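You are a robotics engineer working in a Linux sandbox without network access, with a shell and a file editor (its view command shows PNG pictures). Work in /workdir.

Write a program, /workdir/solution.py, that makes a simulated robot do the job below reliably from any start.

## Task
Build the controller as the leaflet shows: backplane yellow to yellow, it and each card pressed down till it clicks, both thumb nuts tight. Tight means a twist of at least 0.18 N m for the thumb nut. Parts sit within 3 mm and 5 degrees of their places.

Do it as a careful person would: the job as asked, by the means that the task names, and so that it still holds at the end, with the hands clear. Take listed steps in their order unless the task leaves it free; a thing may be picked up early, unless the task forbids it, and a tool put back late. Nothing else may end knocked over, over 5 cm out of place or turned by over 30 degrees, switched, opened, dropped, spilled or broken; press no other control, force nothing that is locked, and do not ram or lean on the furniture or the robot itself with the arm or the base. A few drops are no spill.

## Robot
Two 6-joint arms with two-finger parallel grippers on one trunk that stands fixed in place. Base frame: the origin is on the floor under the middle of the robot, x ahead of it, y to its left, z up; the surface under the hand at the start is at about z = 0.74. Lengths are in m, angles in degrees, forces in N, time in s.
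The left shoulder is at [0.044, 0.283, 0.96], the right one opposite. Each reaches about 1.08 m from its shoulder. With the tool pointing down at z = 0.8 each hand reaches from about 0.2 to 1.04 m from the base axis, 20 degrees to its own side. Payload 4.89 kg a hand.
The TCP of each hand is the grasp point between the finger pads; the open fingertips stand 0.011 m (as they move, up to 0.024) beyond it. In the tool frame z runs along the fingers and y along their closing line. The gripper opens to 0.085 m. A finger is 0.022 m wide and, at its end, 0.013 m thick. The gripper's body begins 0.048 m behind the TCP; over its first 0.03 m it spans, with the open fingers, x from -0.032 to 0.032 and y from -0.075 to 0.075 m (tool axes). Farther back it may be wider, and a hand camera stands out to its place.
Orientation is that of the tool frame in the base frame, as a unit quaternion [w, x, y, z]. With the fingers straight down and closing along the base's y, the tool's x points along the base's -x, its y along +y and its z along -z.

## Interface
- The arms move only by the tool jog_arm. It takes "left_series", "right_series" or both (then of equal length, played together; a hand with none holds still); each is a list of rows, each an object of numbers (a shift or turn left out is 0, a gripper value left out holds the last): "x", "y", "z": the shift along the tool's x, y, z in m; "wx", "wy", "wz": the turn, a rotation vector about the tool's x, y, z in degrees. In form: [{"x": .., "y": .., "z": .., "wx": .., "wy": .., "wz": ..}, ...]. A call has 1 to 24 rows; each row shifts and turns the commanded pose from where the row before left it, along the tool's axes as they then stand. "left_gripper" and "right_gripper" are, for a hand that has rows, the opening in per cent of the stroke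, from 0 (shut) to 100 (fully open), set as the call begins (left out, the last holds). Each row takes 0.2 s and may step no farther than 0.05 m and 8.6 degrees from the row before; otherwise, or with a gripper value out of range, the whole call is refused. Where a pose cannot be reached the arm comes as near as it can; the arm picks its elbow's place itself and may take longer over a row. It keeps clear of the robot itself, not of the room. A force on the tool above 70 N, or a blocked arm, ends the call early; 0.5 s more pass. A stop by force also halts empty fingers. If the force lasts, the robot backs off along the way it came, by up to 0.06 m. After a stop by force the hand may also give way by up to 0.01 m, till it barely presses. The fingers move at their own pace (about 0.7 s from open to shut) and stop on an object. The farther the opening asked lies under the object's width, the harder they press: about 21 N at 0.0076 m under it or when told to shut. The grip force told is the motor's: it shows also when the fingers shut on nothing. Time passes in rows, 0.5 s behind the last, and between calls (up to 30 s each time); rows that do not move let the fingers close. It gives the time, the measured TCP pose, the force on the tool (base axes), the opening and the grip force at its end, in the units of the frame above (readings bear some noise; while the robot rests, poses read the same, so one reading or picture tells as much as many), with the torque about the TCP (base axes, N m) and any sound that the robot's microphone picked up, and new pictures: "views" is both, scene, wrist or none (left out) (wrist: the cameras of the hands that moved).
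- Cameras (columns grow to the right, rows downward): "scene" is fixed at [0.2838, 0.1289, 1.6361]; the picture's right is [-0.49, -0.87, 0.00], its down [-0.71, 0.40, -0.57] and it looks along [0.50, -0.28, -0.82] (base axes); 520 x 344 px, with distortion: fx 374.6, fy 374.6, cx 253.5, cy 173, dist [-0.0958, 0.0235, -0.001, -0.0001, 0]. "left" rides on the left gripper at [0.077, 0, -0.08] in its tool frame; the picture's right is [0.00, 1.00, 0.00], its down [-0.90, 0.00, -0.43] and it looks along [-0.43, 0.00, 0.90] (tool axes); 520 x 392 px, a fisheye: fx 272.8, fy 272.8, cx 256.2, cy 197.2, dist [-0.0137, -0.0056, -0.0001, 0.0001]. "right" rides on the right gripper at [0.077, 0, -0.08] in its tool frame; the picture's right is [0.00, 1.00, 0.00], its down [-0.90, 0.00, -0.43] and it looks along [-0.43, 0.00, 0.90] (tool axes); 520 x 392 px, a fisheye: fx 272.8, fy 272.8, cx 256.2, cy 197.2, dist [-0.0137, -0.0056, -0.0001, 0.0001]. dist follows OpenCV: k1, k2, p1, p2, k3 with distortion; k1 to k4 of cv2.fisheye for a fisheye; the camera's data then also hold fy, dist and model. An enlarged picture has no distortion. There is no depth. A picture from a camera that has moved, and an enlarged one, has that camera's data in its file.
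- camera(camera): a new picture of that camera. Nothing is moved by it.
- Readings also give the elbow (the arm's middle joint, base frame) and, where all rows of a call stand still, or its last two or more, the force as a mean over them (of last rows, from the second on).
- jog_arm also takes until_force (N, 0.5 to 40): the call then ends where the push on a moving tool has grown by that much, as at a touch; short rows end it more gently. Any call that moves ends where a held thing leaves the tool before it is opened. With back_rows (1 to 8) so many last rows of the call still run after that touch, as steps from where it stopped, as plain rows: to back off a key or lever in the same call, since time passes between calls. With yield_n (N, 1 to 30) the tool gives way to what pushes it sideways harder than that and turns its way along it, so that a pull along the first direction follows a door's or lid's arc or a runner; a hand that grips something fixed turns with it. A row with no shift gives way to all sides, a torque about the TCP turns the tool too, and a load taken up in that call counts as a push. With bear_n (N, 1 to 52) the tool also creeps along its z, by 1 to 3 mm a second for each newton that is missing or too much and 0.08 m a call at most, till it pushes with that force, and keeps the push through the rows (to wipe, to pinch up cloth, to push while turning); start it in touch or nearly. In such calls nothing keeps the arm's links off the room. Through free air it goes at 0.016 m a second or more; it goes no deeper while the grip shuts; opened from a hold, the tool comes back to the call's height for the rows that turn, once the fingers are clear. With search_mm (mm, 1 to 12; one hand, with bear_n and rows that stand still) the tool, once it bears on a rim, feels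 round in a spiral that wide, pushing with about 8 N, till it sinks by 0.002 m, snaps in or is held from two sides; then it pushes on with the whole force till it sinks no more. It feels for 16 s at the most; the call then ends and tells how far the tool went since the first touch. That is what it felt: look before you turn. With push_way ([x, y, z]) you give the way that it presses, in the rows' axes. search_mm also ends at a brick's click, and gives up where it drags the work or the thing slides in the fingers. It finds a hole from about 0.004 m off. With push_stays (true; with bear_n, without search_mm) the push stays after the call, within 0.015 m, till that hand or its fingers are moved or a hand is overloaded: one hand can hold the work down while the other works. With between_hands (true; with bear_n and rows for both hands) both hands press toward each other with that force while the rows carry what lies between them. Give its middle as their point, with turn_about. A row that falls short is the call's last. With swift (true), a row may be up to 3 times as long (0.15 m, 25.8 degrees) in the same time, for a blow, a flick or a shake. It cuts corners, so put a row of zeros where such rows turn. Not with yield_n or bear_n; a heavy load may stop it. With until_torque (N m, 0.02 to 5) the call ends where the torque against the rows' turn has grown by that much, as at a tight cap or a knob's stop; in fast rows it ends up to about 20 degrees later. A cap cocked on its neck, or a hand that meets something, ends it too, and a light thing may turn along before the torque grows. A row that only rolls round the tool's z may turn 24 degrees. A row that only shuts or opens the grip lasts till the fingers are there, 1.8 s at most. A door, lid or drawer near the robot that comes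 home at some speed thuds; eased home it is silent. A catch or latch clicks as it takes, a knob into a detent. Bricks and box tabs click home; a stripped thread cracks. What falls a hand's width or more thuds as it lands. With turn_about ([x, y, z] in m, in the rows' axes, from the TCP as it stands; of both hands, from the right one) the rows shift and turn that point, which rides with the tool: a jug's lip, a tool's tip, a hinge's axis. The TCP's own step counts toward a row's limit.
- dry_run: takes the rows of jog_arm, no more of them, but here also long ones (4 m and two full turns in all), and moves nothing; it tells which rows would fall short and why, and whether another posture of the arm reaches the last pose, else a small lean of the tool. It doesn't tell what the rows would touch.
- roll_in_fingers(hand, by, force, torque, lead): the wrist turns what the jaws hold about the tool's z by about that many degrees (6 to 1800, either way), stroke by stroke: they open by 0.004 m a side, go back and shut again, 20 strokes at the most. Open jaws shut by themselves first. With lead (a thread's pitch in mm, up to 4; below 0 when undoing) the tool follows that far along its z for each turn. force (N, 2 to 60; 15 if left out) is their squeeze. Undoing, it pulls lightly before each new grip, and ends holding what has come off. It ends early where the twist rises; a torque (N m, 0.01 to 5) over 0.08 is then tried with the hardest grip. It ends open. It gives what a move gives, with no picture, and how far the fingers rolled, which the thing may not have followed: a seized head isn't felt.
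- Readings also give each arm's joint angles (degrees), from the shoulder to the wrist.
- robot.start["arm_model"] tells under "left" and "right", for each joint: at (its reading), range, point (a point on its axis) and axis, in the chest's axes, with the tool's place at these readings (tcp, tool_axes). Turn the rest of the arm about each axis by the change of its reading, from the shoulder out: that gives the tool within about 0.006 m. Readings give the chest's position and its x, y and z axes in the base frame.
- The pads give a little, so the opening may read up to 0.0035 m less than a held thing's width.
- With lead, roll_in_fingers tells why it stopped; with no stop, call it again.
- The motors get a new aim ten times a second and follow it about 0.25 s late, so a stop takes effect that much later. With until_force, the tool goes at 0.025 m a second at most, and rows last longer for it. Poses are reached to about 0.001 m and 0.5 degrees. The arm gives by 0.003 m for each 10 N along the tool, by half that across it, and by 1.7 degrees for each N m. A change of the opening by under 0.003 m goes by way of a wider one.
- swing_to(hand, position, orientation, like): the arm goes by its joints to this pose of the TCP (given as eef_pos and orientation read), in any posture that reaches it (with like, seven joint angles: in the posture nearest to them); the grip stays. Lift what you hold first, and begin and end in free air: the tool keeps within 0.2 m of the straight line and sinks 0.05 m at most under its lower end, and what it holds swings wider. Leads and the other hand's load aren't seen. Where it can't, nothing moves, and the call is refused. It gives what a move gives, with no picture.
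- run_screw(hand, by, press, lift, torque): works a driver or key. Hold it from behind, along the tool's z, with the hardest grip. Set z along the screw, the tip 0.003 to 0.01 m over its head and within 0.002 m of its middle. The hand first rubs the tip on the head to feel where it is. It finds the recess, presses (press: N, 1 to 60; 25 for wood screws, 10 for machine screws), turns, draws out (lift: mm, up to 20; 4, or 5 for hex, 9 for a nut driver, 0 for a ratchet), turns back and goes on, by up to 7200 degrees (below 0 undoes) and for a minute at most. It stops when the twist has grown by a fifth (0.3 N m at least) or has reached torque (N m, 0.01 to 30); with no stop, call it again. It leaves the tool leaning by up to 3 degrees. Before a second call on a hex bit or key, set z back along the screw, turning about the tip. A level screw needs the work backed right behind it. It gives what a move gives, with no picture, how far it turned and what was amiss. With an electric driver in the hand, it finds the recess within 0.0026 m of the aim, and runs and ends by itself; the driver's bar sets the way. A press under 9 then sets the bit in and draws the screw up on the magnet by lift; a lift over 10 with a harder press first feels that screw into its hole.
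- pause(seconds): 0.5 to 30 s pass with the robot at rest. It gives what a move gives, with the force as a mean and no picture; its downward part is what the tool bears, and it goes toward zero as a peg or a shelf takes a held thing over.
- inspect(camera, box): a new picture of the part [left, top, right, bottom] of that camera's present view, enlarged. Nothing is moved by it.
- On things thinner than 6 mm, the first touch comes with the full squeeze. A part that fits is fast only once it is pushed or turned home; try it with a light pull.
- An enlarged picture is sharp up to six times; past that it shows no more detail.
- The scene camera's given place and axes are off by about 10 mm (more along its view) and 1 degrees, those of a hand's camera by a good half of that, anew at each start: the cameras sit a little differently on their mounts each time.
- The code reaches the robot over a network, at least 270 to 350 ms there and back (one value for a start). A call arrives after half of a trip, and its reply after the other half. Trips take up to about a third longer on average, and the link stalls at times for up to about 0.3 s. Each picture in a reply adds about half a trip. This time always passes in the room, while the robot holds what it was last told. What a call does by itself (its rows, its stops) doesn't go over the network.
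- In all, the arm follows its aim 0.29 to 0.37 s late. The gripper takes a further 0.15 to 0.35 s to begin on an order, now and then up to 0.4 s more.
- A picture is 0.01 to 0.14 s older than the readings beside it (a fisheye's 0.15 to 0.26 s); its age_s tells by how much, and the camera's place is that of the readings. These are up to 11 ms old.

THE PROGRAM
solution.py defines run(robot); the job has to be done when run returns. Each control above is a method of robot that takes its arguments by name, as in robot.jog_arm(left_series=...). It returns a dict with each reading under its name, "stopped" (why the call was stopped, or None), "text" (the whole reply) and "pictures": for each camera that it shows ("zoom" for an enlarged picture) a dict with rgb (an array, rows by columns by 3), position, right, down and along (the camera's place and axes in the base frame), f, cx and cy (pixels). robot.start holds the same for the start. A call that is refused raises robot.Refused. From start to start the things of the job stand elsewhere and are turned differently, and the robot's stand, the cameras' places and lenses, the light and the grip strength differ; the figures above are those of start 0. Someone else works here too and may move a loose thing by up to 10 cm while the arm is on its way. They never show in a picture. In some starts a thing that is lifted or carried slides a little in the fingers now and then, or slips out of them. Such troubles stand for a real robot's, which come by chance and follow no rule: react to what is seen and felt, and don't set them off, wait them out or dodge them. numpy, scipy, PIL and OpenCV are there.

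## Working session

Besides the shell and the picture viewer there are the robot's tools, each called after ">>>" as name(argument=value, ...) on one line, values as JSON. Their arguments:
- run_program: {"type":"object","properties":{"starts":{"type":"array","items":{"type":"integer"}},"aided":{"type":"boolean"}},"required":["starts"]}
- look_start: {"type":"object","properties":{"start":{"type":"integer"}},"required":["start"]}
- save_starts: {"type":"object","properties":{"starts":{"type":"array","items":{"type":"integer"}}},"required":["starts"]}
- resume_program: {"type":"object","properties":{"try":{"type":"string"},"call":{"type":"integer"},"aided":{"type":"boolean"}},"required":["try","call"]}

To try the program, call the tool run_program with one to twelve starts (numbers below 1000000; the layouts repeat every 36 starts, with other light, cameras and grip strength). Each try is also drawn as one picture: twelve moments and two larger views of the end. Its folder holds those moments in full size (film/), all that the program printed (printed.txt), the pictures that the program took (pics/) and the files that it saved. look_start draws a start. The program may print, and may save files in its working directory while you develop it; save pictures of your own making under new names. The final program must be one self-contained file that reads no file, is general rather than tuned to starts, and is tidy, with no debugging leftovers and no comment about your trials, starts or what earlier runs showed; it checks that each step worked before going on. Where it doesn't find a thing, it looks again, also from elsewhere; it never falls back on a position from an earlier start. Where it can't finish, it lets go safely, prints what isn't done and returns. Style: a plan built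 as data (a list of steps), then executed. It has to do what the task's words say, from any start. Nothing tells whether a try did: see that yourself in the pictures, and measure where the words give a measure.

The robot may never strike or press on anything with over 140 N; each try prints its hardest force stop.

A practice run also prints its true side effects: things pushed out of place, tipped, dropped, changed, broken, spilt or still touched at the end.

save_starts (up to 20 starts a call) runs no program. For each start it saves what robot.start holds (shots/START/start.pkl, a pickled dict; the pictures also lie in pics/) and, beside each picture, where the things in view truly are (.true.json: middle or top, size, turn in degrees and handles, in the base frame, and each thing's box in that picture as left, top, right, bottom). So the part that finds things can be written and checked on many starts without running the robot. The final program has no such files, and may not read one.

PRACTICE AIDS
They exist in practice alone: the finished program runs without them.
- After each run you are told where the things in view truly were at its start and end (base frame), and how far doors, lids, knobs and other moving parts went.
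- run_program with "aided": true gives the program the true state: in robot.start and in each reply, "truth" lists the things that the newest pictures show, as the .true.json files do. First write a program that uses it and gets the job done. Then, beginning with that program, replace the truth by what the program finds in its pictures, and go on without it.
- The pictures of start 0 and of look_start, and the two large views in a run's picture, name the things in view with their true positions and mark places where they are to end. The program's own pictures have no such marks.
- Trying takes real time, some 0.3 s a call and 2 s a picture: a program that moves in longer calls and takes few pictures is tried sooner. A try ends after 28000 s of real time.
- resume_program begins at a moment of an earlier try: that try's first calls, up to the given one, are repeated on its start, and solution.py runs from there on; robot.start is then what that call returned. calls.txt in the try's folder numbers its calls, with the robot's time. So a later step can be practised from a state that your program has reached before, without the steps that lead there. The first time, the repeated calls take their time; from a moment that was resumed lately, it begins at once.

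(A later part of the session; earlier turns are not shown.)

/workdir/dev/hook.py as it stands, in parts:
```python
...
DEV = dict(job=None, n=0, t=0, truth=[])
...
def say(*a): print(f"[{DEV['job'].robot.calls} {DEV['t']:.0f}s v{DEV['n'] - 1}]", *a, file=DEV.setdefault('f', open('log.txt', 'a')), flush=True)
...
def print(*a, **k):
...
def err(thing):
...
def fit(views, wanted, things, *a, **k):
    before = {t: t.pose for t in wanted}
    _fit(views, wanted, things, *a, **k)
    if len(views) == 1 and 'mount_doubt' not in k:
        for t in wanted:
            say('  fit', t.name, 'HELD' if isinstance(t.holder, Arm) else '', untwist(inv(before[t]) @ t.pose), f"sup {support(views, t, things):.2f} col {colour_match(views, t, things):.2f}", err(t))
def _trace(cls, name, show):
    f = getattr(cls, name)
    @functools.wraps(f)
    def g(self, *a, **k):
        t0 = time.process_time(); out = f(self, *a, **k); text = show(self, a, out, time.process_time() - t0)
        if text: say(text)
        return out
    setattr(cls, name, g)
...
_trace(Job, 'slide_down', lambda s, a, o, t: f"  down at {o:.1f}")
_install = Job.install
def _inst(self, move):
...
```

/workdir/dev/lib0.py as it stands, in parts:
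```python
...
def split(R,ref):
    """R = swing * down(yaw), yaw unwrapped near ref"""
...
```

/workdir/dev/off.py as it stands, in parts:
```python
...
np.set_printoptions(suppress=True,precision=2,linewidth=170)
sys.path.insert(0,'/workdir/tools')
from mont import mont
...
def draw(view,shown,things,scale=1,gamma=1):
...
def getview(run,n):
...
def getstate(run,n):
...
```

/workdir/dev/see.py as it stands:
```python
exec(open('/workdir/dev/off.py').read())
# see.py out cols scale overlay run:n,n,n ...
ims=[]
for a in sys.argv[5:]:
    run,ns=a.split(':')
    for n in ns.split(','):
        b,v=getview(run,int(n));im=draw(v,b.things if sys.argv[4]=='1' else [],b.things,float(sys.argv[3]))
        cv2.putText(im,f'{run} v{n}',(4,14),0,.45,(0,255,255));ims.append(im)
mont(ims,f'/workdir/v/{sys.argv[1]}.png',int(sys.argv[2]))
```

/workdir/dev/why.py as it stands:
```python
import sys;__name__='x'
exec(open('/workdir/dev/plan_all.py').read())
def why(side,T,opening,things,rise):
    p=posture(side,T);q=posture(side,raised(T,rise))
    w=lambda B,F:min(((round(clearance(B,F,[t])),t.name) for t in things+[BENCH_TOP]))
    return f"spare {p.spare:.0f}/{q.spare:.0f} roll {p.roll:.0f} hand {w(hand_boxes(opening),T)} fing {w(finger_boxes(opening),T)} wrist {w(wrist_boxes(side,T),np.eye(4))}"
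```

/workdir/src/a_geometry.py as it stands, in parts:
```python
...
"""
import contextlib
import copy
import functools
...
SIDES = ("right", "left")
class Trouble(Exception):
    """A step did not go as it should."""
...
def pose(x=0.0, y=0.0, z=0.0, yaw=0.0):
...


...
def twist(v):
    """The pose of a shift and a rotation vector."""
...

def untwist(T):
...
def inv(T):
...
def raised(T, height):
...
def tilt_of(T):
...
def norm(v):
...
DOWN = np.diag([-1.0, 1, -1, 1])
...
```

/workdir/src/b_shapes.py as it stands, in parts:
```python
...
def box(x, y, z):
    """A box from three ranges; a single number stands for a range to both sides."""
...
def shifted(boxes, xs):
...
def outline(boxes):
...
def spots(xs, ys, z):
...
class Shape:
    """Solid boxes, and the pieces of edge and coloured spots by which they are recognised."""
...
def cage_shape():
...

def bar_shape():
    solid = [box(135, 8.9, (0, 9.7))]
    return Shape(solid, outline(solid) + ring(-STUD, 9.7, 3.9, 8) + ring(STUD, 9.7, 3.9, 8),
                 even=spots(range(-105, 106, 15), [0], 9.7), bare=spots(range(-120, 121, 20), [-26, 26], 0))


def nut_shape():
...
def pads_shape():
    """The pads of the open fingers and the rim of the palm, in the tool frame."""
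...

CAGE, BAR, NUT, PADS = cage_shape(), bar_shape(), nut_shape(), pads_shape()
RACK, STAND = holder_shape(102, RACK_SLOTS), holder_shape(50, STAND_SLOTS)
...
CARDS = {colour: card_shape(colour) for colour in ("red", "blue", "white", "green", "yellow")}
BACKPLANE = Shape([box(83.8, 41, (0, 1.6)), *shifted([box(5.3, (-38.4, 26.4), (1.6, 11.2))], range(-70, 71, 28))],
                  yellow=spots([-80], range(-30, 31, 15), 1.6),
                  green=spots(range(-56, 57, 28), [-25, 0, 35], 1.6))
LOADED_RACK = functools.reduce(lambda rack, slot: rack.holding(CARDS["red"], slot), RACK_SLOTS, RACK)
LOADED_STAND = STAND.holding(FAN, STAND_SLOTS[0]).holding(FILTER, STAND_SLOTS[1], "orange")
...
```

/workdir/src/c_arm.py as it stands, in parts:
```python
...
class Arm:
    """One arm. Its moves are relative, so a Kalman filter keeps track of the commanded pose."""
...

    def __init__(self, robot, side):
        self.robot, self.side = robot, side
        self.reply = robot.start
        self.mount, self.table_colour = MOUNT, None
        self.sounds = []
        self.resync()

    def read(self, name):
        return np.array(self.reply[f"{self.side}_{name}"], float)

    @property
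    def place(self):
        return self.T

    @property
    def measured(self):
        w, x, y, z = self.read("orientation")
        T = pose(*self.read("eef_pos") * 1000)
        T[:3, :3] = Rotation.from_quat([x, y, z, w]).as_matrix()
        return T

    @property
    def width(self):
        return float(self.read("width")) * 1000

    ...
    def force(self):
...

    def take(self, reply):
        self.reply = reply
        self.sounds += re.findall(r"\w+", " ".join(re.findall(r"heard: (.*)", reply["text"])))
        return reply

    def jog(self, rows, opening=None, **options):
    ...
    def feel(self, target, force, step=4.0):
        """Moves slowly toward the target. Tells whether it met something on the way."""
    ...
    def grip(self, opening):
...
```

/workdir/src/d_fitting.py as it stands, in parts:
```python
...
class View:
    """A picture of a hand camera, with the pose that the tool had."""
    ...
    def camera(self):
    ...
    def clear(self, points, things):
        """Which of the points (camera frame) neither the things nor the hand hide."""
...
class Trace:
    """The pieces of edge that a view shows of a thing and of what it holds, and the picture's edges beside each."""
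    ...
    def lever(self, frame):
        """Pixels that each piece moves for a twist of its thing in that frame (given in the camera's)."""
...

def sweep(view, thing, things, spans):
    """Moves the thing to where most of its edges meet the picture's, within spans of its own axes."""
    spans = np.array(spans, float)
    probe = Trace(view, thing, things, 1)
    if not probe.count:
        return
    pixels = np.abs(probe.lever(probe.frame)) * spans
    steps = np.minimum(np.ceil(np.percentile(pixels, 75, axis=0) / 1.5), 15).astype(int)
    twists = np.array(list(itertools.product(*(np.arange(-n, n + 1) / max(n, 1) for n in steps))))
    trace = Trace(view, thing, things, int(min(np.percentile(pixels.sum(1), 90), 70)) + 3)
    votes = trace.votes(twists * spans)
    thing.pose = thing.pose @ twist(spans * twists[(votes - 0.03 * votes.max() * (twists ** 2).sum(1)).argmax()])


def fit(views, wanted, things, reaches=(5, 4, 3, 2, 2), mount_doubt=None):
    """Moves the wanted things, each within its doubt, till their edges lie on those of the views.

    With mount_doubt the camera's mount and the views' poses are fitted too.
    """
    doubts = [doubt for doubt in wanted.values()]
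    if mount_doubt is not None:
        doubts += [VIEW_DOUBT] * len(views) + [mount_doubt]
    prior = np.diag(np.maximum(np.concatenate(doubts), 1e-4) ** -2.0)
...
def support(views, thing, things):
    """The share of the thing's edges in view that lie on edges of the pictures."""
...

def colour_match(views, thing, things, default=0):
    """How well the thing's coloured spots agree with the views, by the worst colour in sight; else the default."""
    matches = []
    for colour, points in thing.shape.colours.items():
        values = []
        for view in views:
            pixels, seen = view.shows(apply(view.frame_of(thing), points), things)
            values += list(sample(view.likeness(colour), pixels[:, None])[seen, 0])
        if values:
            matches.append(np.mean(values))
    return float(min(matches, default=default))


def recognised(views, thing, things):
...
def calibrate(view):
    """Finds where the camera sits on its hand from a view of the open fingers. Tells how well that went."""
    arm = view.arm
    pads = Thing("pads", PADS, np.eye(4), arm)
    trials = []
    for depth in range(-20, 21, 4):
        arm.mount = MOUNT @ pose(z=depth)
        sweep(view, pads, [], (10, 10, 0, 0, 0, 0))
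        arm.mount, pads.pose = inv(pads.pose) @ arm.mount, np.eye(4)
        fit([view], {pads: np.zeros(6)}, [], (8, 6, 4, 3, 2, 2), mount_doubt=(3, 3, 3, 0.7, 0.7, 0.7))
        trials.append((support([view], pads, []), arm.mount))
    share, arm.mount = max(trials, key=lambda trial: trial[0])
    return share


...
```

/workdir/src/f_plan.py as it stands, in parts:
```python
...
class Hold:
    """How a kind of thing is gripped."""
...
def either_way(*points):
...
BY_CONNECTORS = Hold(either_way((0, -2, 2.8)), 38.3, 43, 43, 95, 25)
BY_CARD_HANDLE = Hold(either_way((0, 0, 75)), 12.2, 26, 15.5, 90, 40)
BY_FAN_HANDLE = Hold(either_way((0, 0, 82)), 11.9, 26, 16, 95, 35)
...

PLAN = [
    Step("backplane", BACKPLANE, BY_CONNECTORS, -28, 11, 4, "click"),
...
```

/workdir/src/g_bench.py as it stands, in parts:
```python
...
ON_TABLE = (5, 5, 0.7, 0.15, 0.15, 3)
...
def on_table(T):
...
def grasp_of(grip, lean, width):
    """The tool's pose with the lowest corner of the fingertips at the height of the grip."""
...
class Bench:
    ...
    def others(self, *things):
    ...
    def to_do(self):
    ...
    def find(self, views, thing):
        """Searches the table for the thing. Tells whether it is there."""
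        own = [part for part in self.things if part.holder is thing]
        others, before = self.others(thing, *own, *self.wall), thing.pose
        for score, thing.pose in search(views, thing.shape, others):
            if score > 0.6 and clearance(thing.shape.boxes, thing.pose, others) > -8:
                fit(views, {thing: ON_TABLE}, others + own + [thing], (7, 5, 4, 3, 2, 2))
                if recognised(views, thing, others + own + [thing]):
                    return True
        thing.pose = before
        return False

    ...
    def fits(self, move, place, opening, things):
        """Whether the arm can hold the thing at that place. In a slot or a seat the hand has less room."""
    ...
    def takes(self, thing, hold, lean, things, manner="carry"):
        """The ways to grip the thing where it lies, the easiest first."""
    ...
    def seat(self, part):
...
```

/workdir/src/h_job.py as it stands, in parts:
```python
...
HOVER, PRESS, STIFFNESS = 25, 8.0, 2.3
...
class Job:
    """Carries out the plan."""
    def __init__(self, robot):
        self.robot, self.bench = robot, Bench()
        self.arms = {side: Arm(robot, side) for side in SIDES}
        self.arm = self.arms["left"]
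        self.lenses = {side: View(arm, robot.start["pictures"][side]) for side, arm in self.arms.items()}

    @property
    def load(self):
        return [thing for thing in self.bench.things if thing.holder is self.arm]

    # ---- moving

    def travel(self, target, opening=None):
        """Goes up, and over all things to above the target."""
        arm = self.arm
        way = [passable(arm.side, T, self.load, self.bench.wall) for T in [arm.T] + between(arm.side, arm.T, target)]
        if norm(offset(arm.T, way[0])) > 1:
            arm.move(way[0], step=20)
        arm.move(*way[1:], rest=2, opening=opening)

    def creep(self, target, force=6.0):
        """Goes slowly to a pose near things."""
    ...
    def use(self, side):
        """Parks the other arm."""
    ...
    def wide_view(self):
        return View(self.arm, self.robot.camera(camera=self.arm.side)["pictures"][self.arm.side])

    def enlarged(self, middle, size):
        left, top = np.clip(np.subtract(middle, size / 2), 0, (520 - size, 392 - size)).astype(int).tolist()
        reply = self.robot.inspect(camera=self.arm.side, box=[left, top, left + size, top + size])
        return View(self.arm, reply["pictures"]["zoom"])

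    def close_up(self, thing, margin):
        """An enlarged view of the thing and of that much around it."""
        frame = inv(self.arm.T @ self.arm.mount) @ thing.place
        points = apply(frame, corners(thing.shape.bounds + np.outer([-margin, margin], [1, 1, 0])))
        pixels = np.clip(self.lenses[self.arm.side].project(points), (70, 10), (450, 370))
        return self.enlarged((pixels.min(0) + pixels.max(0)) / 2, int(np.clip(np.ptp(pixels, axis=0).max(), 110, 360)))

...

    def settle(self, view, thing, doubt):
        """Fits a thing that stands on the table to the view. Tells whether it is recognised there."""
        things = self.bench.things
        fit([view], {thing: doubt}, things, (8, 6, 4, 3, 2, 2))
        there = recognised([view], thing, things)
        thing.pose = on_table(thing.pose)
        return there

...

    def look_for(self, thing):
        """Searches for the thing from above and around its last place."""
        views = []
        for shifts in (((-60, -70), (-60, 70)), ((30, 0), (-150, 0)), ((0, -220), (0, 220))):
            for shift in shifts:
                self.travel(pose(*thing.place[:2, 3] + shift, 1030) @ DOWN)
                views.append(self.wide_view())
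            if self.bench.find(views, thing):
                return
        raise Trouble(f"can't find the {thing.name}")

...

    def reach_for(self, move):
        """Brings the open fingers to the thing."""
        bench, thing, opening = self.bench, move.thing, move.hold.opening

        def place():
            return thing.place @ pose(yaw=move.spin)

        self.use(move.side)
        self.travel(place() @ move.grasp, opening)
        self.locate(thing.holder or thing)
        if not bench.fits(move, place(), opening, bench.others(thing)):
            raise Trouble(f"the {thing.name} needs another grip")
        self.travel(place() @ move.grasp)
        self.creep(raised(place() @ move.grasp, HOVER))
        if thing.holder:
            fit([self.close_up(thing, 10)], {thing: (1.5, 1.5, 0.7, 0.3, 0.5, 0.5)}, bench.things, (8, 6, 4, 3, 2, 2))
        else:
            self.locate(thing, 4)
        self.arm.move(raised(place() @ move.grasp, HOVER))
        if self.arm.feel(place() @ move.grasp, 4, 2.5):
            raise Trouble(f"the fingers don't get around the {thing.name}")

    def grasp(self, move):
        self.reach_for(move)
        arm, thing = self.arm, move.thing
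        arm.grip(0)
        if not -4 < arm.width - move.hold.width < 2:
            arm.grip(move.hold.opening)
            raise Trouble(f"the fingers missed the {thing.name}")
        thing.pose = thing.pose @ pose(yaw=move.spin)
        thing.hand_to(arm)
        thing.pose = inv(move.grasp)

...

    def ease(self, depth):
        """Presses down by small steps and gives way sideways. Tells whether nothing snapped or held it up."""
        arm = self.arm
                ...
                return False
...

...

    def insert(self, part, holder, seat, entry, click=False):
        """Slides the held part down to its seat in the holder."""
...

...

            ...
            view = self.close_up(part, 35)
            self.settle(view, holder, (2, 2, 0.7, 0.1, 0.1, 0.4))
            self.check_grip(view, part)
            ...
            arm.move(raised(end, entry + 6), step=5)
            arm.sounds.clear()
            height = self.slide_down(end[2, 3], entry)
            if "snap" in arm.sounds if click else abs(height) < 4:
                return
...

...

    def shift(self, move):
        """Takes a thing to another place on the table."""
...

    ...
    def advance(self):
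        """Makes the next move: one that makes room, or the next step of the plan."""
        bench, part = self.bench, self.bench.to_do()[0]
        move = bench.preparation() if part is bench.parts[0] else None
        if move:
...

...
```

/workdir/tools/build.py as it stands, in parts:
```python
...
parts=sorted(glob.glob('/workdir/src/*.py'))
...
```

```bash
cd /workdir; grep -v " fit " runs/024_start0/log.txt | cut -c1-125 | tail -n +8 | grep -v "grip 0"; echo; grep "pop\|DIAG" runs/024_start[13]/log.txt
```

```text
[48 138s v9]   grip 42 Ft [-0.9  0.5 -0.7] M [-2.5 -1.   2. ] w 41.8
[49 140s v9] prep none 2s
[49 140s v9] == carry backplane right lean 0 from [ 705. -487.] to [ 725. -174.]
[71 197s v13]    ! heard: snap
[71 197s v13]   touch 1.9 short F [-1.4  1.5 -2.9]
[71 197s v13]   ease False Ft [0.5 2.  2.9] M [21.3  4.9 -4. ] w 38.5
[71 197s v13]   down at -0.1
[72 198s v13]   grip 43 Ft [-0.5 -0.1  0.2] M [ 2.8 -3.  -5. ] w 43.1
[73 200s v13] == carry red card right lean 0 from [739. 134.] to [ 760. -236.]
[93 250s v17]    ! heard: snap
[93 250s v17]   touch 6.6 short F [ 2.5 -0.7 -1.4]
[93 250s v17]   ease False Ft [-1.8 -1.8  1.4] M [-3.9  7.   5. ] w 12.1
[93 250s v17]   down at 0.6
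[94 252s v17]   grip 15.5 Ft [-0.3 -0.1 -0.3] M [-0.5  0.9  1. ] w 15.3
[95 254s v17] == carry blue card right lean 20 from [741. 234.] to [ 746. -212.]
[115 303s v21]    ! heard: snap
[115 303s v21]   touch 6.2 short F [ 2.2  0.1 -2.2]
[115 303s v21]   ease False Ft [-2.6 -1.   1.4] M [-2.9  5.7  2.1] w 12.1
[115 303s v21]   down at 0.2
[116 304s v21]    ! heard: pop
[116 304s v21]   grip 15.5 Ft [ 0.5 -0.5 -0.7] M [3.6 1.9 0.2] w 15.2
[120 313s v21]    ! heard: snap
[120 313s v21]   touch 8.3 short F [-0.1 -1.6  1.1]
[120 313s v21]   ease False Ft [ 1.2 -1.4 -0.7] M [-0.5  3.1 -0.2] w 0.0
[120 313s v21] DIAG red card ['snap']
[123 320s v21]   touch 9.0 short F [-0.5 -0.2 -0.1]
[128 329s v21]   ease False Ft [ 4.8  0.4 -8.2] M [2.4 5.  1.9] w 0.0
[128 329s v21] DIAG blue card []
[129 331s v21] == carry white card right lean 0 from [741.  63.] to [ 733. -187.]
[149 380s v25]    ! heard: snap
[149 380s v25]   touch 6.7 short F [ 0.2 -1.2 -1.8]
[149 380s v25]   ease False Ft [ 0.4 -1.1  1.8] M [-1.  -8.5  3. ] w 11.9
[149 380s v25]   down at 0.7
[150 382s v25]    ! heard: pop
[150 382s v25]   grip 15.5 Ft [-0.2  0.8 -0.7] M [ 0.1 -2.2  3. ] w 15.2
[154 391s v25]   touch 4.6 short F [-0.1 -0.7  0.2]
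[157 396s v25]    ! heard: snap
[157 396s v25]   ease False Ft [ 1.   3.  -5.4] M [-0.9 -0.5  4. ] w 0.2
[157 396s v25] DIAG blue card ['snap']
[160 404s v25]   touch 4.1 short F [-0.3  0.4 -0.6]
[166 414s v25]   ease False Ft [ 2.6  0.6 -8.1] M [-0.3 -3.6 -0. ] w 0.2
[166 414s v25] DIAG white card []
[167 417s v25] == carry green card left lean 0 from [741. 200.] to [ 719. -163.]
[188 467s v29]   touch 9.0 short F [0.9 0.2 0.6]
[191 472s v29]    ! heard: snap
[191 472s v29]   ease False Ft [ 3.6  2.3 -2.2] M [ 0.3 -6.7  0. ] w 11.9
[191 472s v29]   down at 2.2
[192 475s v29]   grip 15.5 Ft [ 0.1 -0.5 -0.8] M [-2.6 -1.5 -3. ] w 15.2
[193 476s v29] == carry green card left lean 0 from [741. 101.] to [ 706. -137.]
[212 522s v33]   touch 1.4 short F [ 0.7  0.3 -0.7]
[221 537s v33]   ease True Ft [0.3 0.1 0.7] M [-1.4  0.4  1. ] w 11.9
[222 540s v33]    ! heard: snap
[222 540s v33]   touch 8.0 short F [-0.4 -0.7 -1.5]
[222 540s v33]   ease False Ft [-0.7  0.4  1.5] M [-2.   5.7 -1. ] w 11.9
[222 540s v33]   down at 2.0
[223 541s v33]   grip 15.5 Ft [-0.7  0.2  0.4] M [ 3.2 -1.7 -4. ] w 15.3
[224 543s v33] == carry yellow card left lean 0 from [740. 168.] to [ 692. -113.]
[244 592s v37]   touch 8.4 short F [0.2 0.  0.4]
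[247 597s v37]    ! heard: snap
[247 597s v37]   ease False Ft [ 1.7 -1.4 -1.8] M [-3.7 -7.8 -2. ] w 11.8
[247 597s v37]   down at 1.5
[248 599s v37]   grip 15.5 Ft [-0.4 -0.1 -0.2] M [-2.2 -2.3  2. ] w 15.3
[249 601s v37] == carry air filter right lean 0 from [ 860. -356.] to [661. -60.]
[270 654s v41]   touch 6.3 short F [-0.4 -0.7  1.2]
[276 664s v41]   ease False Ft [-2.3  0.1 -9.4] M [-1.9  3.5  1. ] w 7.9
[276 664s v41]   down at 0.6
[277 666s v41]   grip 12 Ft [ 0.5  0.3 -0. ] M [-2.7  0.8  0. ] w 12.2
[278 668s v41] == carry fan cassette right lean 0 from [ 861. -406.] to [675. -82.]
[298 718s v45]   touch 5.8 short F [-0.7 -1.1  0.6]
[304 728s v45]   ease False Ft [-2.1 -0.3 -9.6] M [-0.2 -5.8  1. ] w 12.2
[304 728s v45]   down at 0.1
[305 730s v45]   grip 16 Ft [ 0.1 -0.5 -0.1] M [-1.4  2.6  2. ] w 16.5
[306 732s v45] == carry retaining bar right lean 0 from [ 884. -136.] to [ 712. -150.]
[326 773s v49]   touch 7.5 short F [0.5 0.2 0.2]
[332 784s v49]   ease False Ft [ 0.6 -1.2 -8.8] M [9.3 1.8 2.1] w 18.1
[332 784s v49]   down at 1.5
[333 786s v49]   grip 28 Ft [-1.   0.5  0.4] M [ 1.9 -1.3 -2. ] w 28.5
[334 788s v49] == carry thumb nut right lean 0 from [786. -30.] to [ 772. -258.]
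[353 828s v53]   touch 6.3 short F [-0.3 -1.1 -2. ]
[361 842s v53]   ease False Ft [ 2.1  0.2 -8.5] M [1. 4. 2.] w 26.8
[361 842s v53]   down at -1.2
[363 908s v53]    ! fingers rolled: 1050.0
[364 970s v53]    ! fingers rolled: 900.0
[365 1008s v53]    ! fingers rolled: 281.0 stopped: the twist at the wrist rose to the torque asked for
[366 1009s v53]   grip 40 Ft [1.5 0.2 0.4] M [-2.9  2.2 -2. ] w 40.8
[367 1011s v53] == carry thumb nut left lean 0 from [876. 294.] to [651. -42.]
[386 1053s v57]   touch 6.4 short F [ 0.5  0.1 -2.6]
[393 1065s v57]   ease False Ft [ 1.2  0.5 -8.3] M [4.2 2.7 2. ] w 26.2
[393 1065s v57]   down at -0.5
[395 1131s v57]    ! fingers rolled: 1060.0
[396 1194s v57]    ! fingers rolled: 900.0
[397 1233s v57]    ! fingers rolled: 266.0 stopped: the twist at the wrist rose to the torque asked for
[398 1234s v57]   grip 40 Ft [ 0.2 -0.8  0.4] M [ 0.7 -3.6  4. ] w 39.6
[400 1240s v57] >> The controller is built.

runs/024_start1/log.txt:[128 334s v21]    ! heard: pop
runs/024_start1/log.txt:[135 348s v21] DIAG red card ['snap']
runs/024_start1/log.txt:[145 369s v21] DIAG blue card []
runs/024_start1/log.txt:[273 637s v37]    ! heard: pop
runs/024_start1/log.txt:[279 649s v37] DIAG green card ['snap']
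runs/024_start1/log.txt:[288 667s v37] DIAG yellow card []
```

View /workdir/runs/024_start7/film.png

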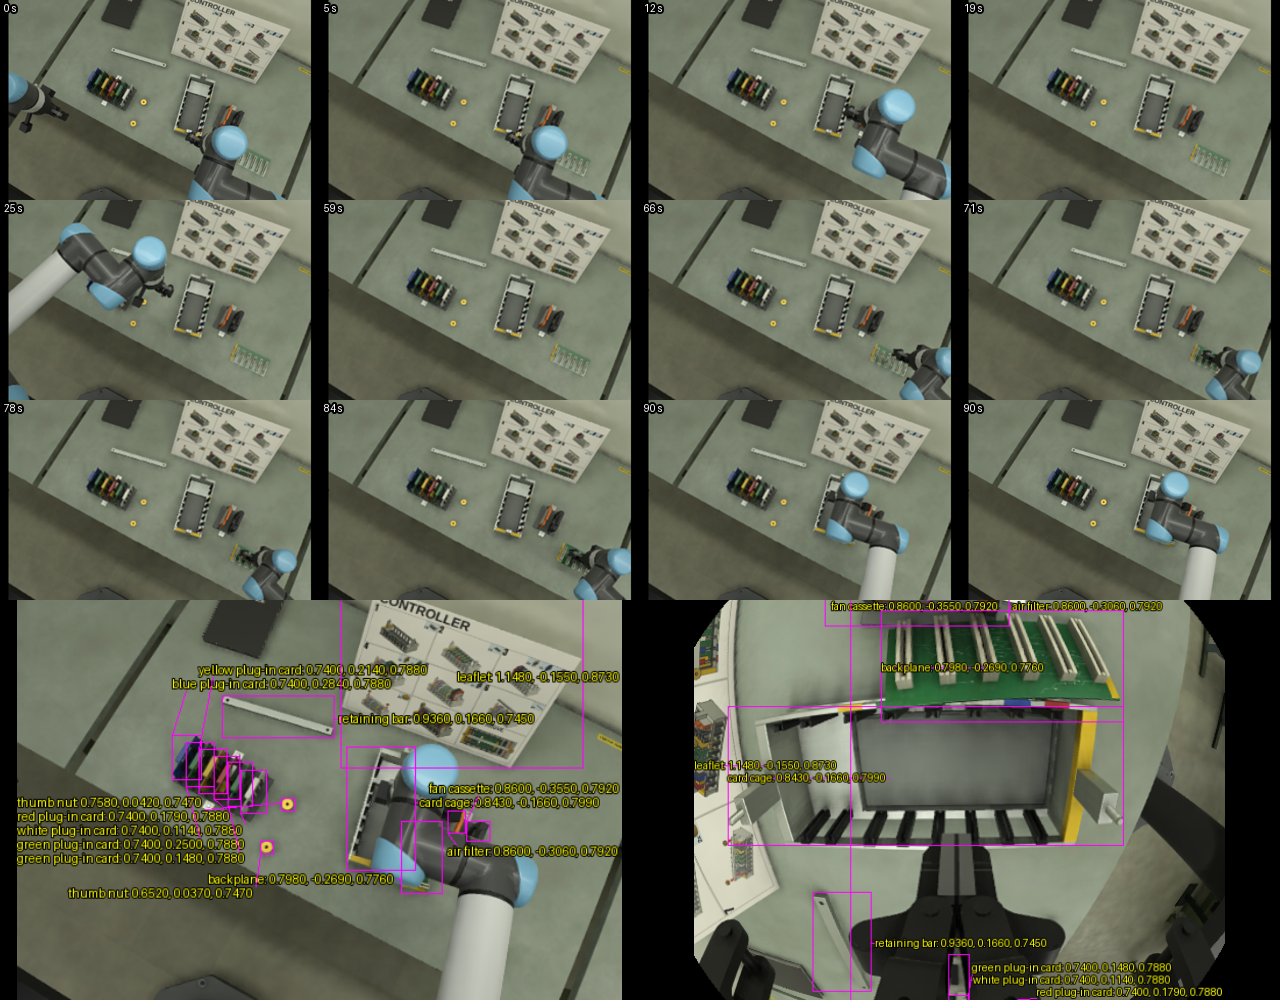

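```bash
cd /workdir
grep -B4 -A3 "lay elsewhere" runs/024_start[136]/log.txt | cut -d: -f2- | cut -c1-150; grep -B6 "get around" runs/024_start3/log.txt | cut -c1-150; ls runs/024_start4/state* runs/024_start6/state*
cat > /tmp/t.py <<'E'
exec(open('/workdir/dev/why.py').read())
for run,k in (('024_start4',None),('024_start6',None)):
    n=sorted(glob.glob(f'/workdir/runs/{run}/state*.pkl'))[-1][-7:-4]
    b0,_=getstate(run,int(n));nv=len(glob.glob(f'/workdir/runs/{run}/view*.pkl'))
    b,v=getview(run,nv-1);b.table,b.wall=b0.table,b0.wall
    bp=b.parts[0];bp.pose,bp.holder=pose(-28,0,11),b.cage
    p=b.parts[1];print(run,p.pose[:3,3],p.holder.pose[:3,3],tilt_of(p.holder.pose))
    for side in SIDES:
      for g in p.step.hold.grips:
        G=grasp_of(g,0,12.2)
        print(side,g,'take',why(side,p.place@G,26,b.others(p),90),'| seat',why(side,b.seat(p)@G,15.5,b.others(p),90))
E
python3 /tmp/t.py
```

```text
runs/024_start1/log.txt-[384 864s v49]   grip 28 Ft [-0.2  0.6 -0.1] M [ 2.4  2.5 -1.1] w 28.3
runs/024_start1/log.txt-[385 866s v49] == carry thumb nut left lean 0 from [876. 330.] to [741. -42.]
runs/024_start1/log.txt-[389 875s v50]   fit thumb nut  [-0.3  0.2 -0.1  0.  -0.  -0. ] sup 0.74 col 0.99 err [-2.6  0.4 -0.3] yaw 28.0 tilt 0
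runs/024_start1/log.txt-[393 884s v51]   fit thumb nut  [-0.  0. -0. -0. -0.  0.] sup 0.01 col 0.00 err [-44.3  60.1  -0.2] yaw 34.0 tilt 0
[398 893s v53] >> the thumb nut lay elsewhere; trying again
runs/024_start1/log.txt-[399 896s v53] == carry thumb nut left lean 0 from [918. 266.] to [741. -42.]
runs/024_start1/log.txt-[401 899s v54]   fit thumb nut  [-1.3  0.5 -0.1  0.   0.  -0. ] sup 0.76 col 0.98 err [-1.9  0.2 -0.4] yaw 34.0 tilt 0
runs/024_start1/log.txt-[405 908s v55]   fit thumb nut  [-0.3  0.1  0.6  0.  -0.  -0. ] sup 0.69 col 0.99 err [-1.7 -1.5  0.4] yaw 34.0 tilt 0
--
runs/024_start3/log.txt-[45 139s v10]   grip 42 Ft [-0.4 -0.2 -1.2] M [0. 1. 3.] w 42.3
runs/024_start3/log.txt-[46 141s v10] prep carry thumb nut left lean 5 from [932. 197.] to [ 696. -264.] 16s
runs/024_start3/log.txt-[49 162s v11]   fit thumb nut  [ 0.1 -0.1 -0.1  0.  -0.   0. ] sup 0.83 col 0.99 err [ 0.4 -0.3 -0.3] yaw -59.0 tilt 0
runs/024_start3/log.txt-[53 172s v12]   fit thumb nut  [ 0.4  0.2 -0.9 -0.   0.   0. ] sup 0.47 col 0.99 err [-0.6 -0.8 -1.1] yaw -59.0 tilt 0
[58 180s v14] >> the thumb nut lay elsewhere; trying again
runs/024_start3/log.txt-[59 183s v14] prep carry thumb nut left lean 5 from [929. 195.] to [ 696. -264.] 18s
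runs/024_start3/log.txt-[61 204s v15]   fit thumb nut  [ 0.4 -0.6 -0.1  0.   0.   0. ] sup 0.77 col 0.99 err [-0.8  0.8 -0.5] yaw -59.0 tilt 0
runs/024_start3/log.txt-[65 214s v16]   fit thumb nut  [ 0.3  0.1 -0.7  0.   0.  -0. ] sup 0.68 col 0.99 err [-1.   0.2 -0.9] yaw -59.0 tilt 0
--
runs/024_start6/log.txt-[14 24s v5] prep none 33s
runs/024_start6/log.txt-[14 24s v5] == carry backplane right lean 0 from [ 694. -539.] to [ 774. -243.]
runs/024_start6/log.txt-[17 64s v6]   fit backplane  [-0.3 -0.2 -0.  -0.  -0.1  0.5] sup 0.96 col 0.98 err [-0.4  0.  -0.3] yaw 0.7 tilt 0
runs/024_start6/log.txt-[21 75s v7]   fit backplane  [-0.3 -1.2 -0.  -0.   0.  -0.1] sup 0.21 col 0.10 err [-15.7  86.6  -0.4] yaw 0.6 tilt 0
[26 86s v9] >> the backplane lay elsewhere; trying again
runs/024_start6/log.txt-[27 92s v9] prep none 32s
runs/024_start6/log.txt-[27 92s v9] == carry backplane right lean 0 from [ 709. -628.] to [ 774. -243.]
runs/024_start6/log.txt-[29 128s v10]   fit backplane  [ 0.   0.2 -0.2 -0.   0.1  0.3] sup 0.96 col 0.96 err [-0.4 -0.7  0.4] yaw 0.7 tilt 0
[75 240s v16]   grip 42 Ft [ 0.4 -0.6 -0.6] M [-0.   1.4  1. ] w 41.8
[76 242s v16] prep none 2s
[76 242s v16] == carry backplane right lean 0 from [ 760. -489.] to [ 878. -185.]
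[80 255s v17]   fit backplane  [-0.2  0.2  0.8 -0.  -0.   0.1] sup 0.58 col 0.19 err [ 1.5 -3.8  3. ] yaw -0.1 tilt 0
[84 265s v18]   fit backplane  [-0.   0.4 -0.6 -0.  -0.1  0.1] sup 0.67 col 0.76 err [ 0.2 -6.4 -1. ] yaw -0.1 tilt 0
[86 270s v18]   touch 8.6 short F [ 0.  -0.3  0.2]
[86 270s v18] >> the fingers don't get around the backplane; trying again
runs/024_start4/state050.pkl
runs/024_start6/state014.pkl
runs/024_start6/state027.pkl
024_start4 [17.  0.  5.] [740.46  97.42 737.92] 0.16774349098451827
right (0, 0, 75, 90) take spare 73/53 roll -27 hand (23, 'green card') fing (2, 'green card') wrist (170, 'cage') | seat spare 256/228 roll -168 hand (6, 'cage') fing (0, 'cage') wrist (182, 'cage')
right (0, 0, 75, -90) take spare 73/53 roll 153 hand (23, 'green card') fing (2, 'green card') wrist (170, 'cage') | seat spare 256/228 roll 12 hand (6, 'cage') fing (0, 'cage') wrist (182, 'cage')
left (0, 0, 75, 90) take spare 156/134 roll 16 hand (23, 'green card') fing (2, 'green card') wrist (170, 'cage') | seat spare -79/-97 roll -130 hand (6, 'cage') fing (0, 'cage') wrist (167, 'cage')
left (0, 0, 75, -90) take spare 156/134 roll -164 hand (23, 'green card') fing (2, 'green card') wrist (170, 'cage') | seat spare -79/-97 roll 50 hand (6, 'cage') fing (0, 'cage') wrist (167, 'cage')
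024_start6 [17.  0.  5.] [740.    -0.75 737.93] 0.16106559909031215
right (0, 0, 75, 90) take spare 128/106 roll -21 hand (23, 'green card') fing (2, 'green card') wrist (170, 'cage') | seat spare 164/139 roll -8 hand (6, 'cage') fing (0, 'cage') wrist (182, 'cage')
right (0, 0, 75, -90) take spare 128/106 roll 159 hand (23, 'green card') fing (2, 'green card') wrist (170, 'cage') | seat spare 164/139 roll 172 hand (6, 'cage') fing (0, 'cage') wrist (182, 'cage')
left (0, 0, 75, 90) take spare 108/87 roll 23 hand (23, 'green card') fing (2, 'green card') wrist (170, 'cage') | seat spare -8/-28 roll 32 hand (6, 'cage') fing (0, 'cage') wrist (168, 'cage')
left (0, 0, 75, -90) take spare 108/87 roll -157 hand (23, 'green card') fing (2, 'green card') wrist (170, 'cage') | seat spare -8/-28 roll -148 hand (6, 'cage') fing (0, 'cage') wrist (168, 'cage')
```

```bash
cd /workdir && python3 dev/see.py a 3 0.9 1 024_start3:17,18,12 && cp v/a.png v/b.png && python3 dev/see.py a 3 0.9 0 024_start3:17,18,12 && python3 tools/mont.py v/a.png 1 1 v/b.png v/a.png
```

```text
(no output)
```

View /workdir/v/a.png

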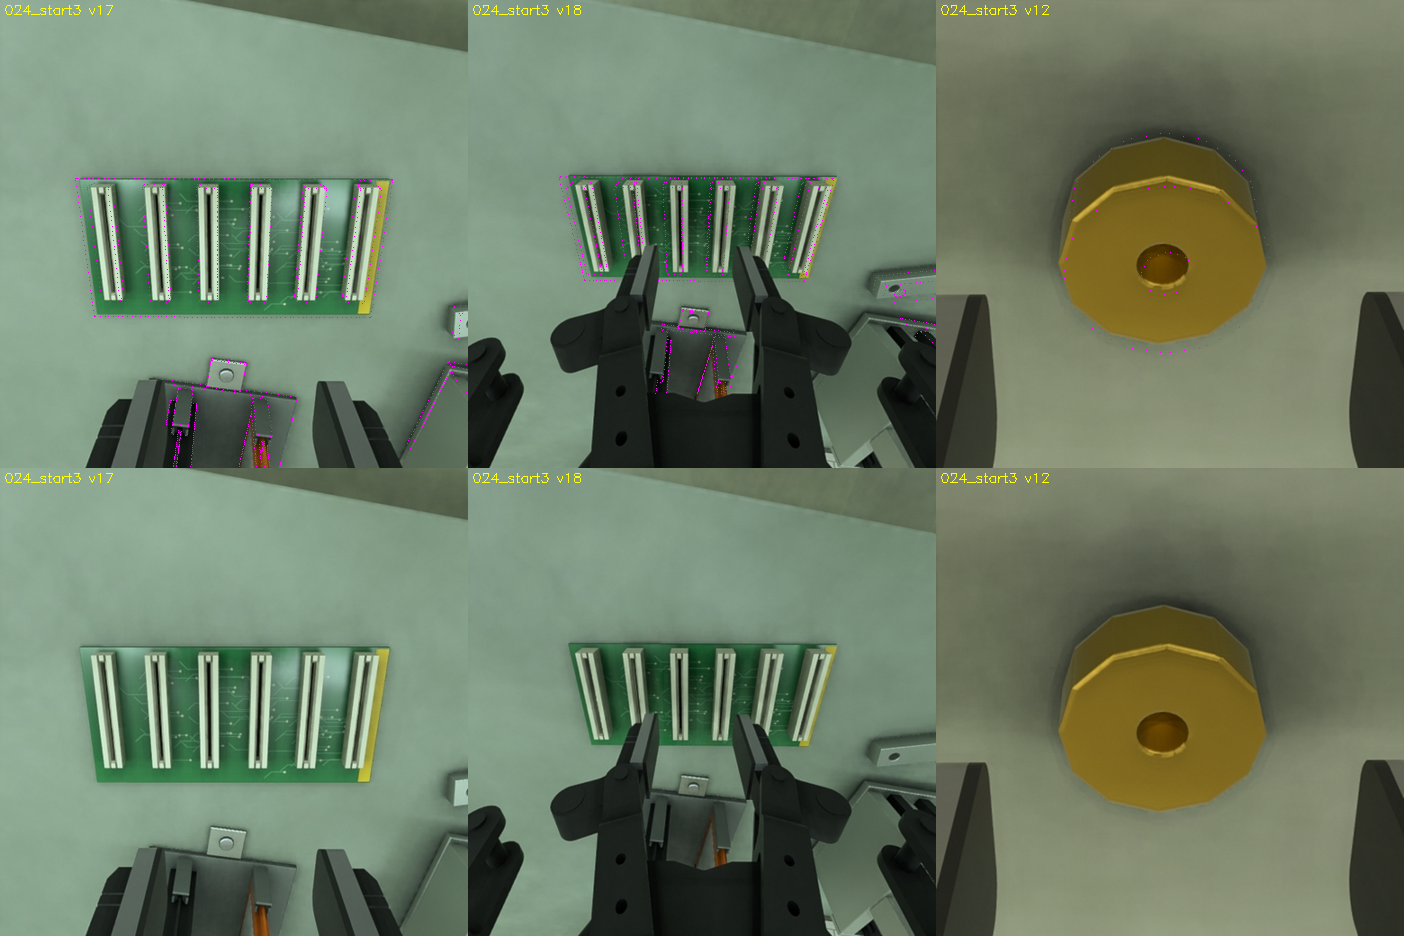

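```bash
cd /workdir && python3 - <<'E'
def sub(p,*pairs):
    s=open(p).read()
    for a,b in pairs:
        assert a in s,(p,a)
        s=s.replace(a,b)
    open(p,'w').write(s)
open('/workdir/tools/ed.py','w').write('''def sub(p,*pairs):
    p='/workdir/'+p;s=open(p).read()
    for a,b in pairs:
        assert a in s,(p,a)
        s=s.replace(a,b)
    open(p,'w').write(s)
def between_(p,a,b,new):
    p='/workdir/'+p;s=open(p).read();i=s.index(a);j=s.index(b,i) if b else len(s)
    open(p,'w').write(s[:i]+new+s[j:])
''')
import sys;sys.path.insert(0,'/workdir/tools')
from ed import *
between_('src/d_fitting.py','def sweep(','def fit(','''def sweep(view, thing, things, spans, count=1):
    """Poses of the thing, within spans of its own axes, at which many of its edges meet the picture's."""
    spans = np.array(spans, float)
    probe = Trace(view, thing, things, 1)
    if not probe.count:
        return [thing.pose]
    pixels = np.abs(probe.lever(probe.frame)) * spans
    steps = np.minimum(np.ceil(np.percentile(pixels, 75, axis=0) / 1.5), 15).astype(int)
    grid = np.array(list(itertools.product(*(np.arange(-n, n + 1) for n in steps))))
    shares = grid / np.maximum(steps, 1)
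    trace = Trace(view, thing, things, int(min(np.percentile(pixels.sum(1), 90), 70)) + 3)
    votes = trace.votes(shares * spans)
    votes, poses = votes - 0.03 * votes.max() * (shares ** 2).sum(1), []
    for _ in range(count):
        best = votes.argmax()
        poses.append(thing.pose @ twist(spans * shares[best]))
        votes[np.abs(grid - grid[best]).max(1) < 3] = -np.inf
    return poses


''')
sub('src/d_fitting.py',('''        sweep(view, pads, [], (10, 10, 0, 0, 0, 0))
        arm.mount, pads.pose = inv(pads.pose) @ arm.mount, np.eye(4)
''','''        arm.mount = inv(sweep(view, pads, [], (10, 10, 0, 0, 0, 0))[0]) @ arm.mount
'''),('''def colour_match(''','''def match(view, thing, things, spans, doubt):
    """Moves the thing to the pose within the spans that the view supports best."""
    trials = []
    for thing.pose in [thing.pose] + sweep(view, thing, things, spans, 4):
        fit([view], {thing: doubt}, things, (6, 4, 3, 2, 2))
        trials.append((support([view], thing, things) + 0.02 * (not trials), thing.pose))
    thing.pose = max(trials, key=lambda trial: trial[0])[1]


def colour_match('''))
sub('src/b_shapes.py',('''BACKPLANE = Shape([box(83.8, 41, (0, 1.6)), *shifted([box(5.3, (-38.4, 26.4), (1.6, 11.2))], range(-70, 71, 28))],
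                  yellow=spots([-80], range(-30, 31, 15), 1.6),
                  green=spots(range(-56, 57, 28), [-25, 0, 35], 1.6))
''',''),('''def bar_shape():''','''def backplane_shape():
    solid = [box(83.8, 41, (0, 1.6)), *shifted([box(5.3, (-38.4, 26.4), (1.6, 11.2))], range(-70, 71, 28))]
    slots = [((x + side, -34, 11.2), (x + side, 22, 11.2)) for x in range(-70, 71, 28) for side in (-1.5, 1.5)]
    return Shape(solid, outline(solid) + slots, yellow=spots([-80], range(-30, 31, 15), 1.6),
                 green=spots(range(-56, 57, 28), [-25, 0, 35], 1.6))


def bar_shape():'''),('CAGE, BAR, NUT, PADS = cage_shape(), bar_shape(), nut_shape(), pads_shape()','CAGE, BACKPLANE, BAR, NUT, PADS = cage_shape(), backplane_shape(), bar_shape(), nut_shape(), pads_shape()'))
sub('src/g_bench.py',('''                if recognised(views, thing, others + own + [thing]):
                    return True''','''                if recognised(views, thing, others + own + [thing]):
                    thing.pose = on_table(thing.pose)
                    return True'''))
sub('src/f_plan.py',('12.2, 26, 15.5, 90, 40','12.2, 26, 13.2, 90, 40'),('''PLAN = [''','''ON_CONNECTOR = Hold(either_way((14, -6, 11.2)), 0, 0, 0, 25, 25)
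ON_HANDLE = Hold(either_way((0, 0, 86.6)), 0, 0, 0, 25, 35)

PLAN = ['''))
sub('src/c_arm.py',('''    def __init__(self, robot, side):
        self.robot, self.side = robot, side''','''    def __init__(self, robot, side, sounds):
        self.robot, self.side, self.sounds = robot, side, sounds'''),('''        self.sounds = []
''',''),('''    def take(self, reply):
        self.reply = reply
        self.sounds += re.findall(r"\\w+", " ".join(re.findall(r"heard: (.*)", reply["text"])))
        return reply
''','''    def listen(self, reply):
        self.sounds.update(re.findall(r"\\w+", " ".join(re.findall(r"heard: (.*)", reply["text"]))))
        return reply

    def take(self, reply):
        self.reply = self.listen(reply)
        return reply
'''))
sub('src/a_geometry.py',('import contextlib\n','import collections\nimport contextlib\n'))
P='src/h_job.py'
sub(P,('''        self.arms = {side: Arm(robot, side) for side in SIDES}
''','''        self.sounds = collections.Counter()
        self.arms = {side: Arm(robot, side, self.sounds) for side in SIDES}
'''),('''    # ---- moving
''','''    @property
    def latched(self):
        """How many latches hold, by what has been heard."""
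        return self.sounds["snap"] - self.sounds["pop"]

    # ---- moving
'''),('''        return View(self.arm, self.robot.camera(camera=self.arm.side)["pictures"][self.arm.side])''','''        return View(self.arm, self.arm.listen(self.robot.camera(camera=self.arm.side))["pictures"][self.arm.side])'''),
('''reply["pictures"]["zoom"])''','''self.arm.listen(reply)["pictures"]["zoom"])'''),
('''        return self.enlarged((pixels.min(0) + pixels.max(0)) / 2, int(np.clip(np.ptp(pixels, axis=0).max(), 110, 360)))''','''        size = max(np.ptp(pixels, axis=0).max(), 30000 / norm(points.mean(0)))
        return self.enlarged((pixels.min(0) + pixels.max(0)) / 2, int(min(size, 360)))'''))
between_(P,'    def settle(','    def look_for(','''    def settle(self, view, thing, span, doubt=ON_TABLE):
        """Fits a thing that stands on the table to the view. Tells whether it is recognised there."""
        things, before = self.bench.things, thing.pose
        match(view, thing, things, (span, span, 0, 0, 0, 0 if thing.shape is NUT else span / 3), doubt)
        there = recognised([view], thing, things)
        thing.pose = on_table(thing.pose) if there else before
        return there

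    def locate(self, thing, span=12):
        """Corrects the place of a thing that stands on the table, and looks around if it isn't there."""
        if not self.settle(self.close_up(thing, span + 10), thing, span):
            self.look_for(thing)
            raise Trouble(f"the {thing.name} lay elsewhere")

''')
between_(P,'    def reach_for(','    def grasp(','''    def hover_over(self, move):
        """Brings the fingers over the thing. Gives the pose for the grip."""
        bench, thing, opening = self.bench, move.thing, move.hold.opening

        def place():
            return thing.place @ pose(yaw=move.spin)

        self.use(move.side)
        self.travel(place() @ move.grasp, opening)
        self.locate(thing.holder or thing)
        if not bench.fits(move, place(), opening, bench.others(thing)):
            raise Trouble(f"the {thing.name} needs another grip")
        self.travel(place() @ move.grasp)
        self.creep(raised(place() @ move.grasp, HOVER))
        if thing.holder:
            match(self.close_up(thing, 10), thing, bench.things, (3, 3, 0, 0, 0, 0), (1.5, 1.5, 0.7, 0.3, 0.5, 0.5))
        else:
            self.locate(thing, 4)
        self.arm.move(raised(place() @ move.grasp, HOVER))
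        return place() @ move.grasp

    def reach_for(self, move):
        target = self.hover_over(move)
        if self.arm.feel(target, 4, 2.5):
            raise Trouble(f"the fingers don't get around the {move.thing.name}")

''')
between_(P,'    def ease(','    def insert(','''    def ease(self, latched):
        """Presses down by small steps and gives way sideways. Tells whether nothing snapped or held it up."""
        arm = self.arm
        for _ in range(9):
            if self.latched > latched or arm.force[2] > PRESS:
                return False
            aside = arm.force[:2] * 0.2 * (1 - 1 / max(1, norm(arm.force[:2])))
            arm.move(pose(*aside, -0.7) @ arm.T, rest=3)
        return True

    def slide_down(self, floor, entry):
        """Lowers the hand till a latch snaps or it is held up. Gives the height that it then has over the floor."""
        arm, latched = self.arm, self.latched
        for height, step in ((entry - 6, 1.5), (10, 4), (-6, 1.2)):
            while arm.T[2, 3] > floor + height + 0.1 and self.latched <= latched:
                if arm.feel(raised(arm.T, floor + height - arm.T[2, 3]), 3, step) and not self.ease(latched):
                    return arm.T[2, 3] + max(0, arm.force[2]) / STIFFNESS - floor
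        return arm.T[2, 3] - floor

''')
sub(P,('''            self.settle(view, holder, (2, 2, 0.7, 0.1, 0.1, 0.4))''','''            self.settle(view, holder, 3, (2, 2, 0.7, 0.1, 0.1, 0.4))'''),('''            arm.sounds.clear()
''','''            latched = self.latched
'''),('''if "snap" in arm.sounds if click''','''if self.latched > latched if click'''),
('''    def shift(self''','''    def secure(self):
        """Presses the seated parts down again, the newest first, while a latch that has let go is still open."""
        bench = self.bench
        seated = [part for part in bench.parts if part.holder is bench.cage and part.step.finish == "click"]
        for part in seated[-2::-1][:1] + seated[::-1]:
            hold = ON_CONNECTOR if part.shape is BACKPLANE else ON_HANDLE
            move = self.latched < len(seated) and next(bench.takes(part, hold, hold.lean, bench.others(part)), None)
            if move:
                target = self.hover_over(move)
                self.creep(raised(target, 5))
                self.slide_down(target[2, 3], 0)
                self.arm.move(raised(self.arm.T, HOVER), step=8)
        self.sounds["snap"] += len(seated) - self.latched

    def shift(self'''),('''        bench, part = self.bench, self.bench.to_do()[0]
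''','''        self.secure()
        bench, part = self.bench, self.bench.to_do()[0]
'''))
sub('dev/hook.py',('''    if len(views) == 1 and 'mount_doubt' not in k:
        for t in wanted:''','''    if len(views) == 1 and 'mount_doubt' not in k and not DEV.get('quiet'):
        for t in wanted:'''),('''def _trace(''','''_match = match
def match(view, t, things, *a):
    before = t.pose; DEV['quiet'] = 1; _match(view, t, things, *a); DEV['quiet'] = 0
    say('  fit', t.name, 'HELD' if isinstance(t.holder, Arm) else '', untwist(inv(before) @ t.pose), f"sup {support([view], t, things):.2f} col {colour_match([view], t, things):.2f}", err(t))
def _trace('''),('''_install = Job''','''_trace(Job, 'look_for', lambda s, a, o, t: f"  found {a[0].name} {a[0].pose[:3, 3]}")
_install = Job'''))
E
cat > dev/x3.py <<'E'
_bd = Job.build
def _build(self):
    try: _bd(self)
    except Trouble:
        a = self.arm; say('END', a.T[:3, 3], a.width, [t.name for t in self.load])
        self.robot.pause(seconds=2); names = [t.name for t in self.load]
        for t in self.load: self.bench.things.remove(t)
        xy = a.T[:2, 3].copy(); self.bench.things += []
        for d in ((-40, -70), (-40, 70), (-120, 0)):
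            self.travel(pose(*xy + d, 1000) @ DOWN, 85)
            r = self.robot.r.camera(camera=a.side); pickle.dump(dict(pic=r['pictures'][a.side], T=a.T, mount=a.mount, tc=a.table_colour, truth=r.get('truth')), open(f'drop{d[1]}.pkl', 'wb'))
        t = r.get('truth'); t = t['things'] if isinstance(t, dict) else t
        say('TRUTH', [(k['name'], k['centre'], k['yaw'], k['tilt']) for k in t or [] if names and names[0].split()[0] in k['name']])
        raise
Job.build = _build
E
python3 tools/build.py dev/hook.py dev/x3.py && python3 - <<'E'
exec(open('/workdir/dev/off.py').read())
for n in (17,18):
    b,v=getview('024_start3',n);t=b.parts[0];t.pose=on_table(t.pose);t0=time.time()
    match(v,t,b.things,(12,12,0,0,0,4),ON_TABLE);print(t.pose[:3,3],support([v],t,b.things),time.time()-t0)
cv2.imwrite('/workdir/v/a.png',draw(v,[t],b.things,2)[300:700,200:900])
E
```

```text
[ 759.85 -488.44  738.4 ] 0.8158496514090836 0.9543912410736084
[ 758.27 -489.01  737.32] 0.9052287581699346 0.6678071022033691
```

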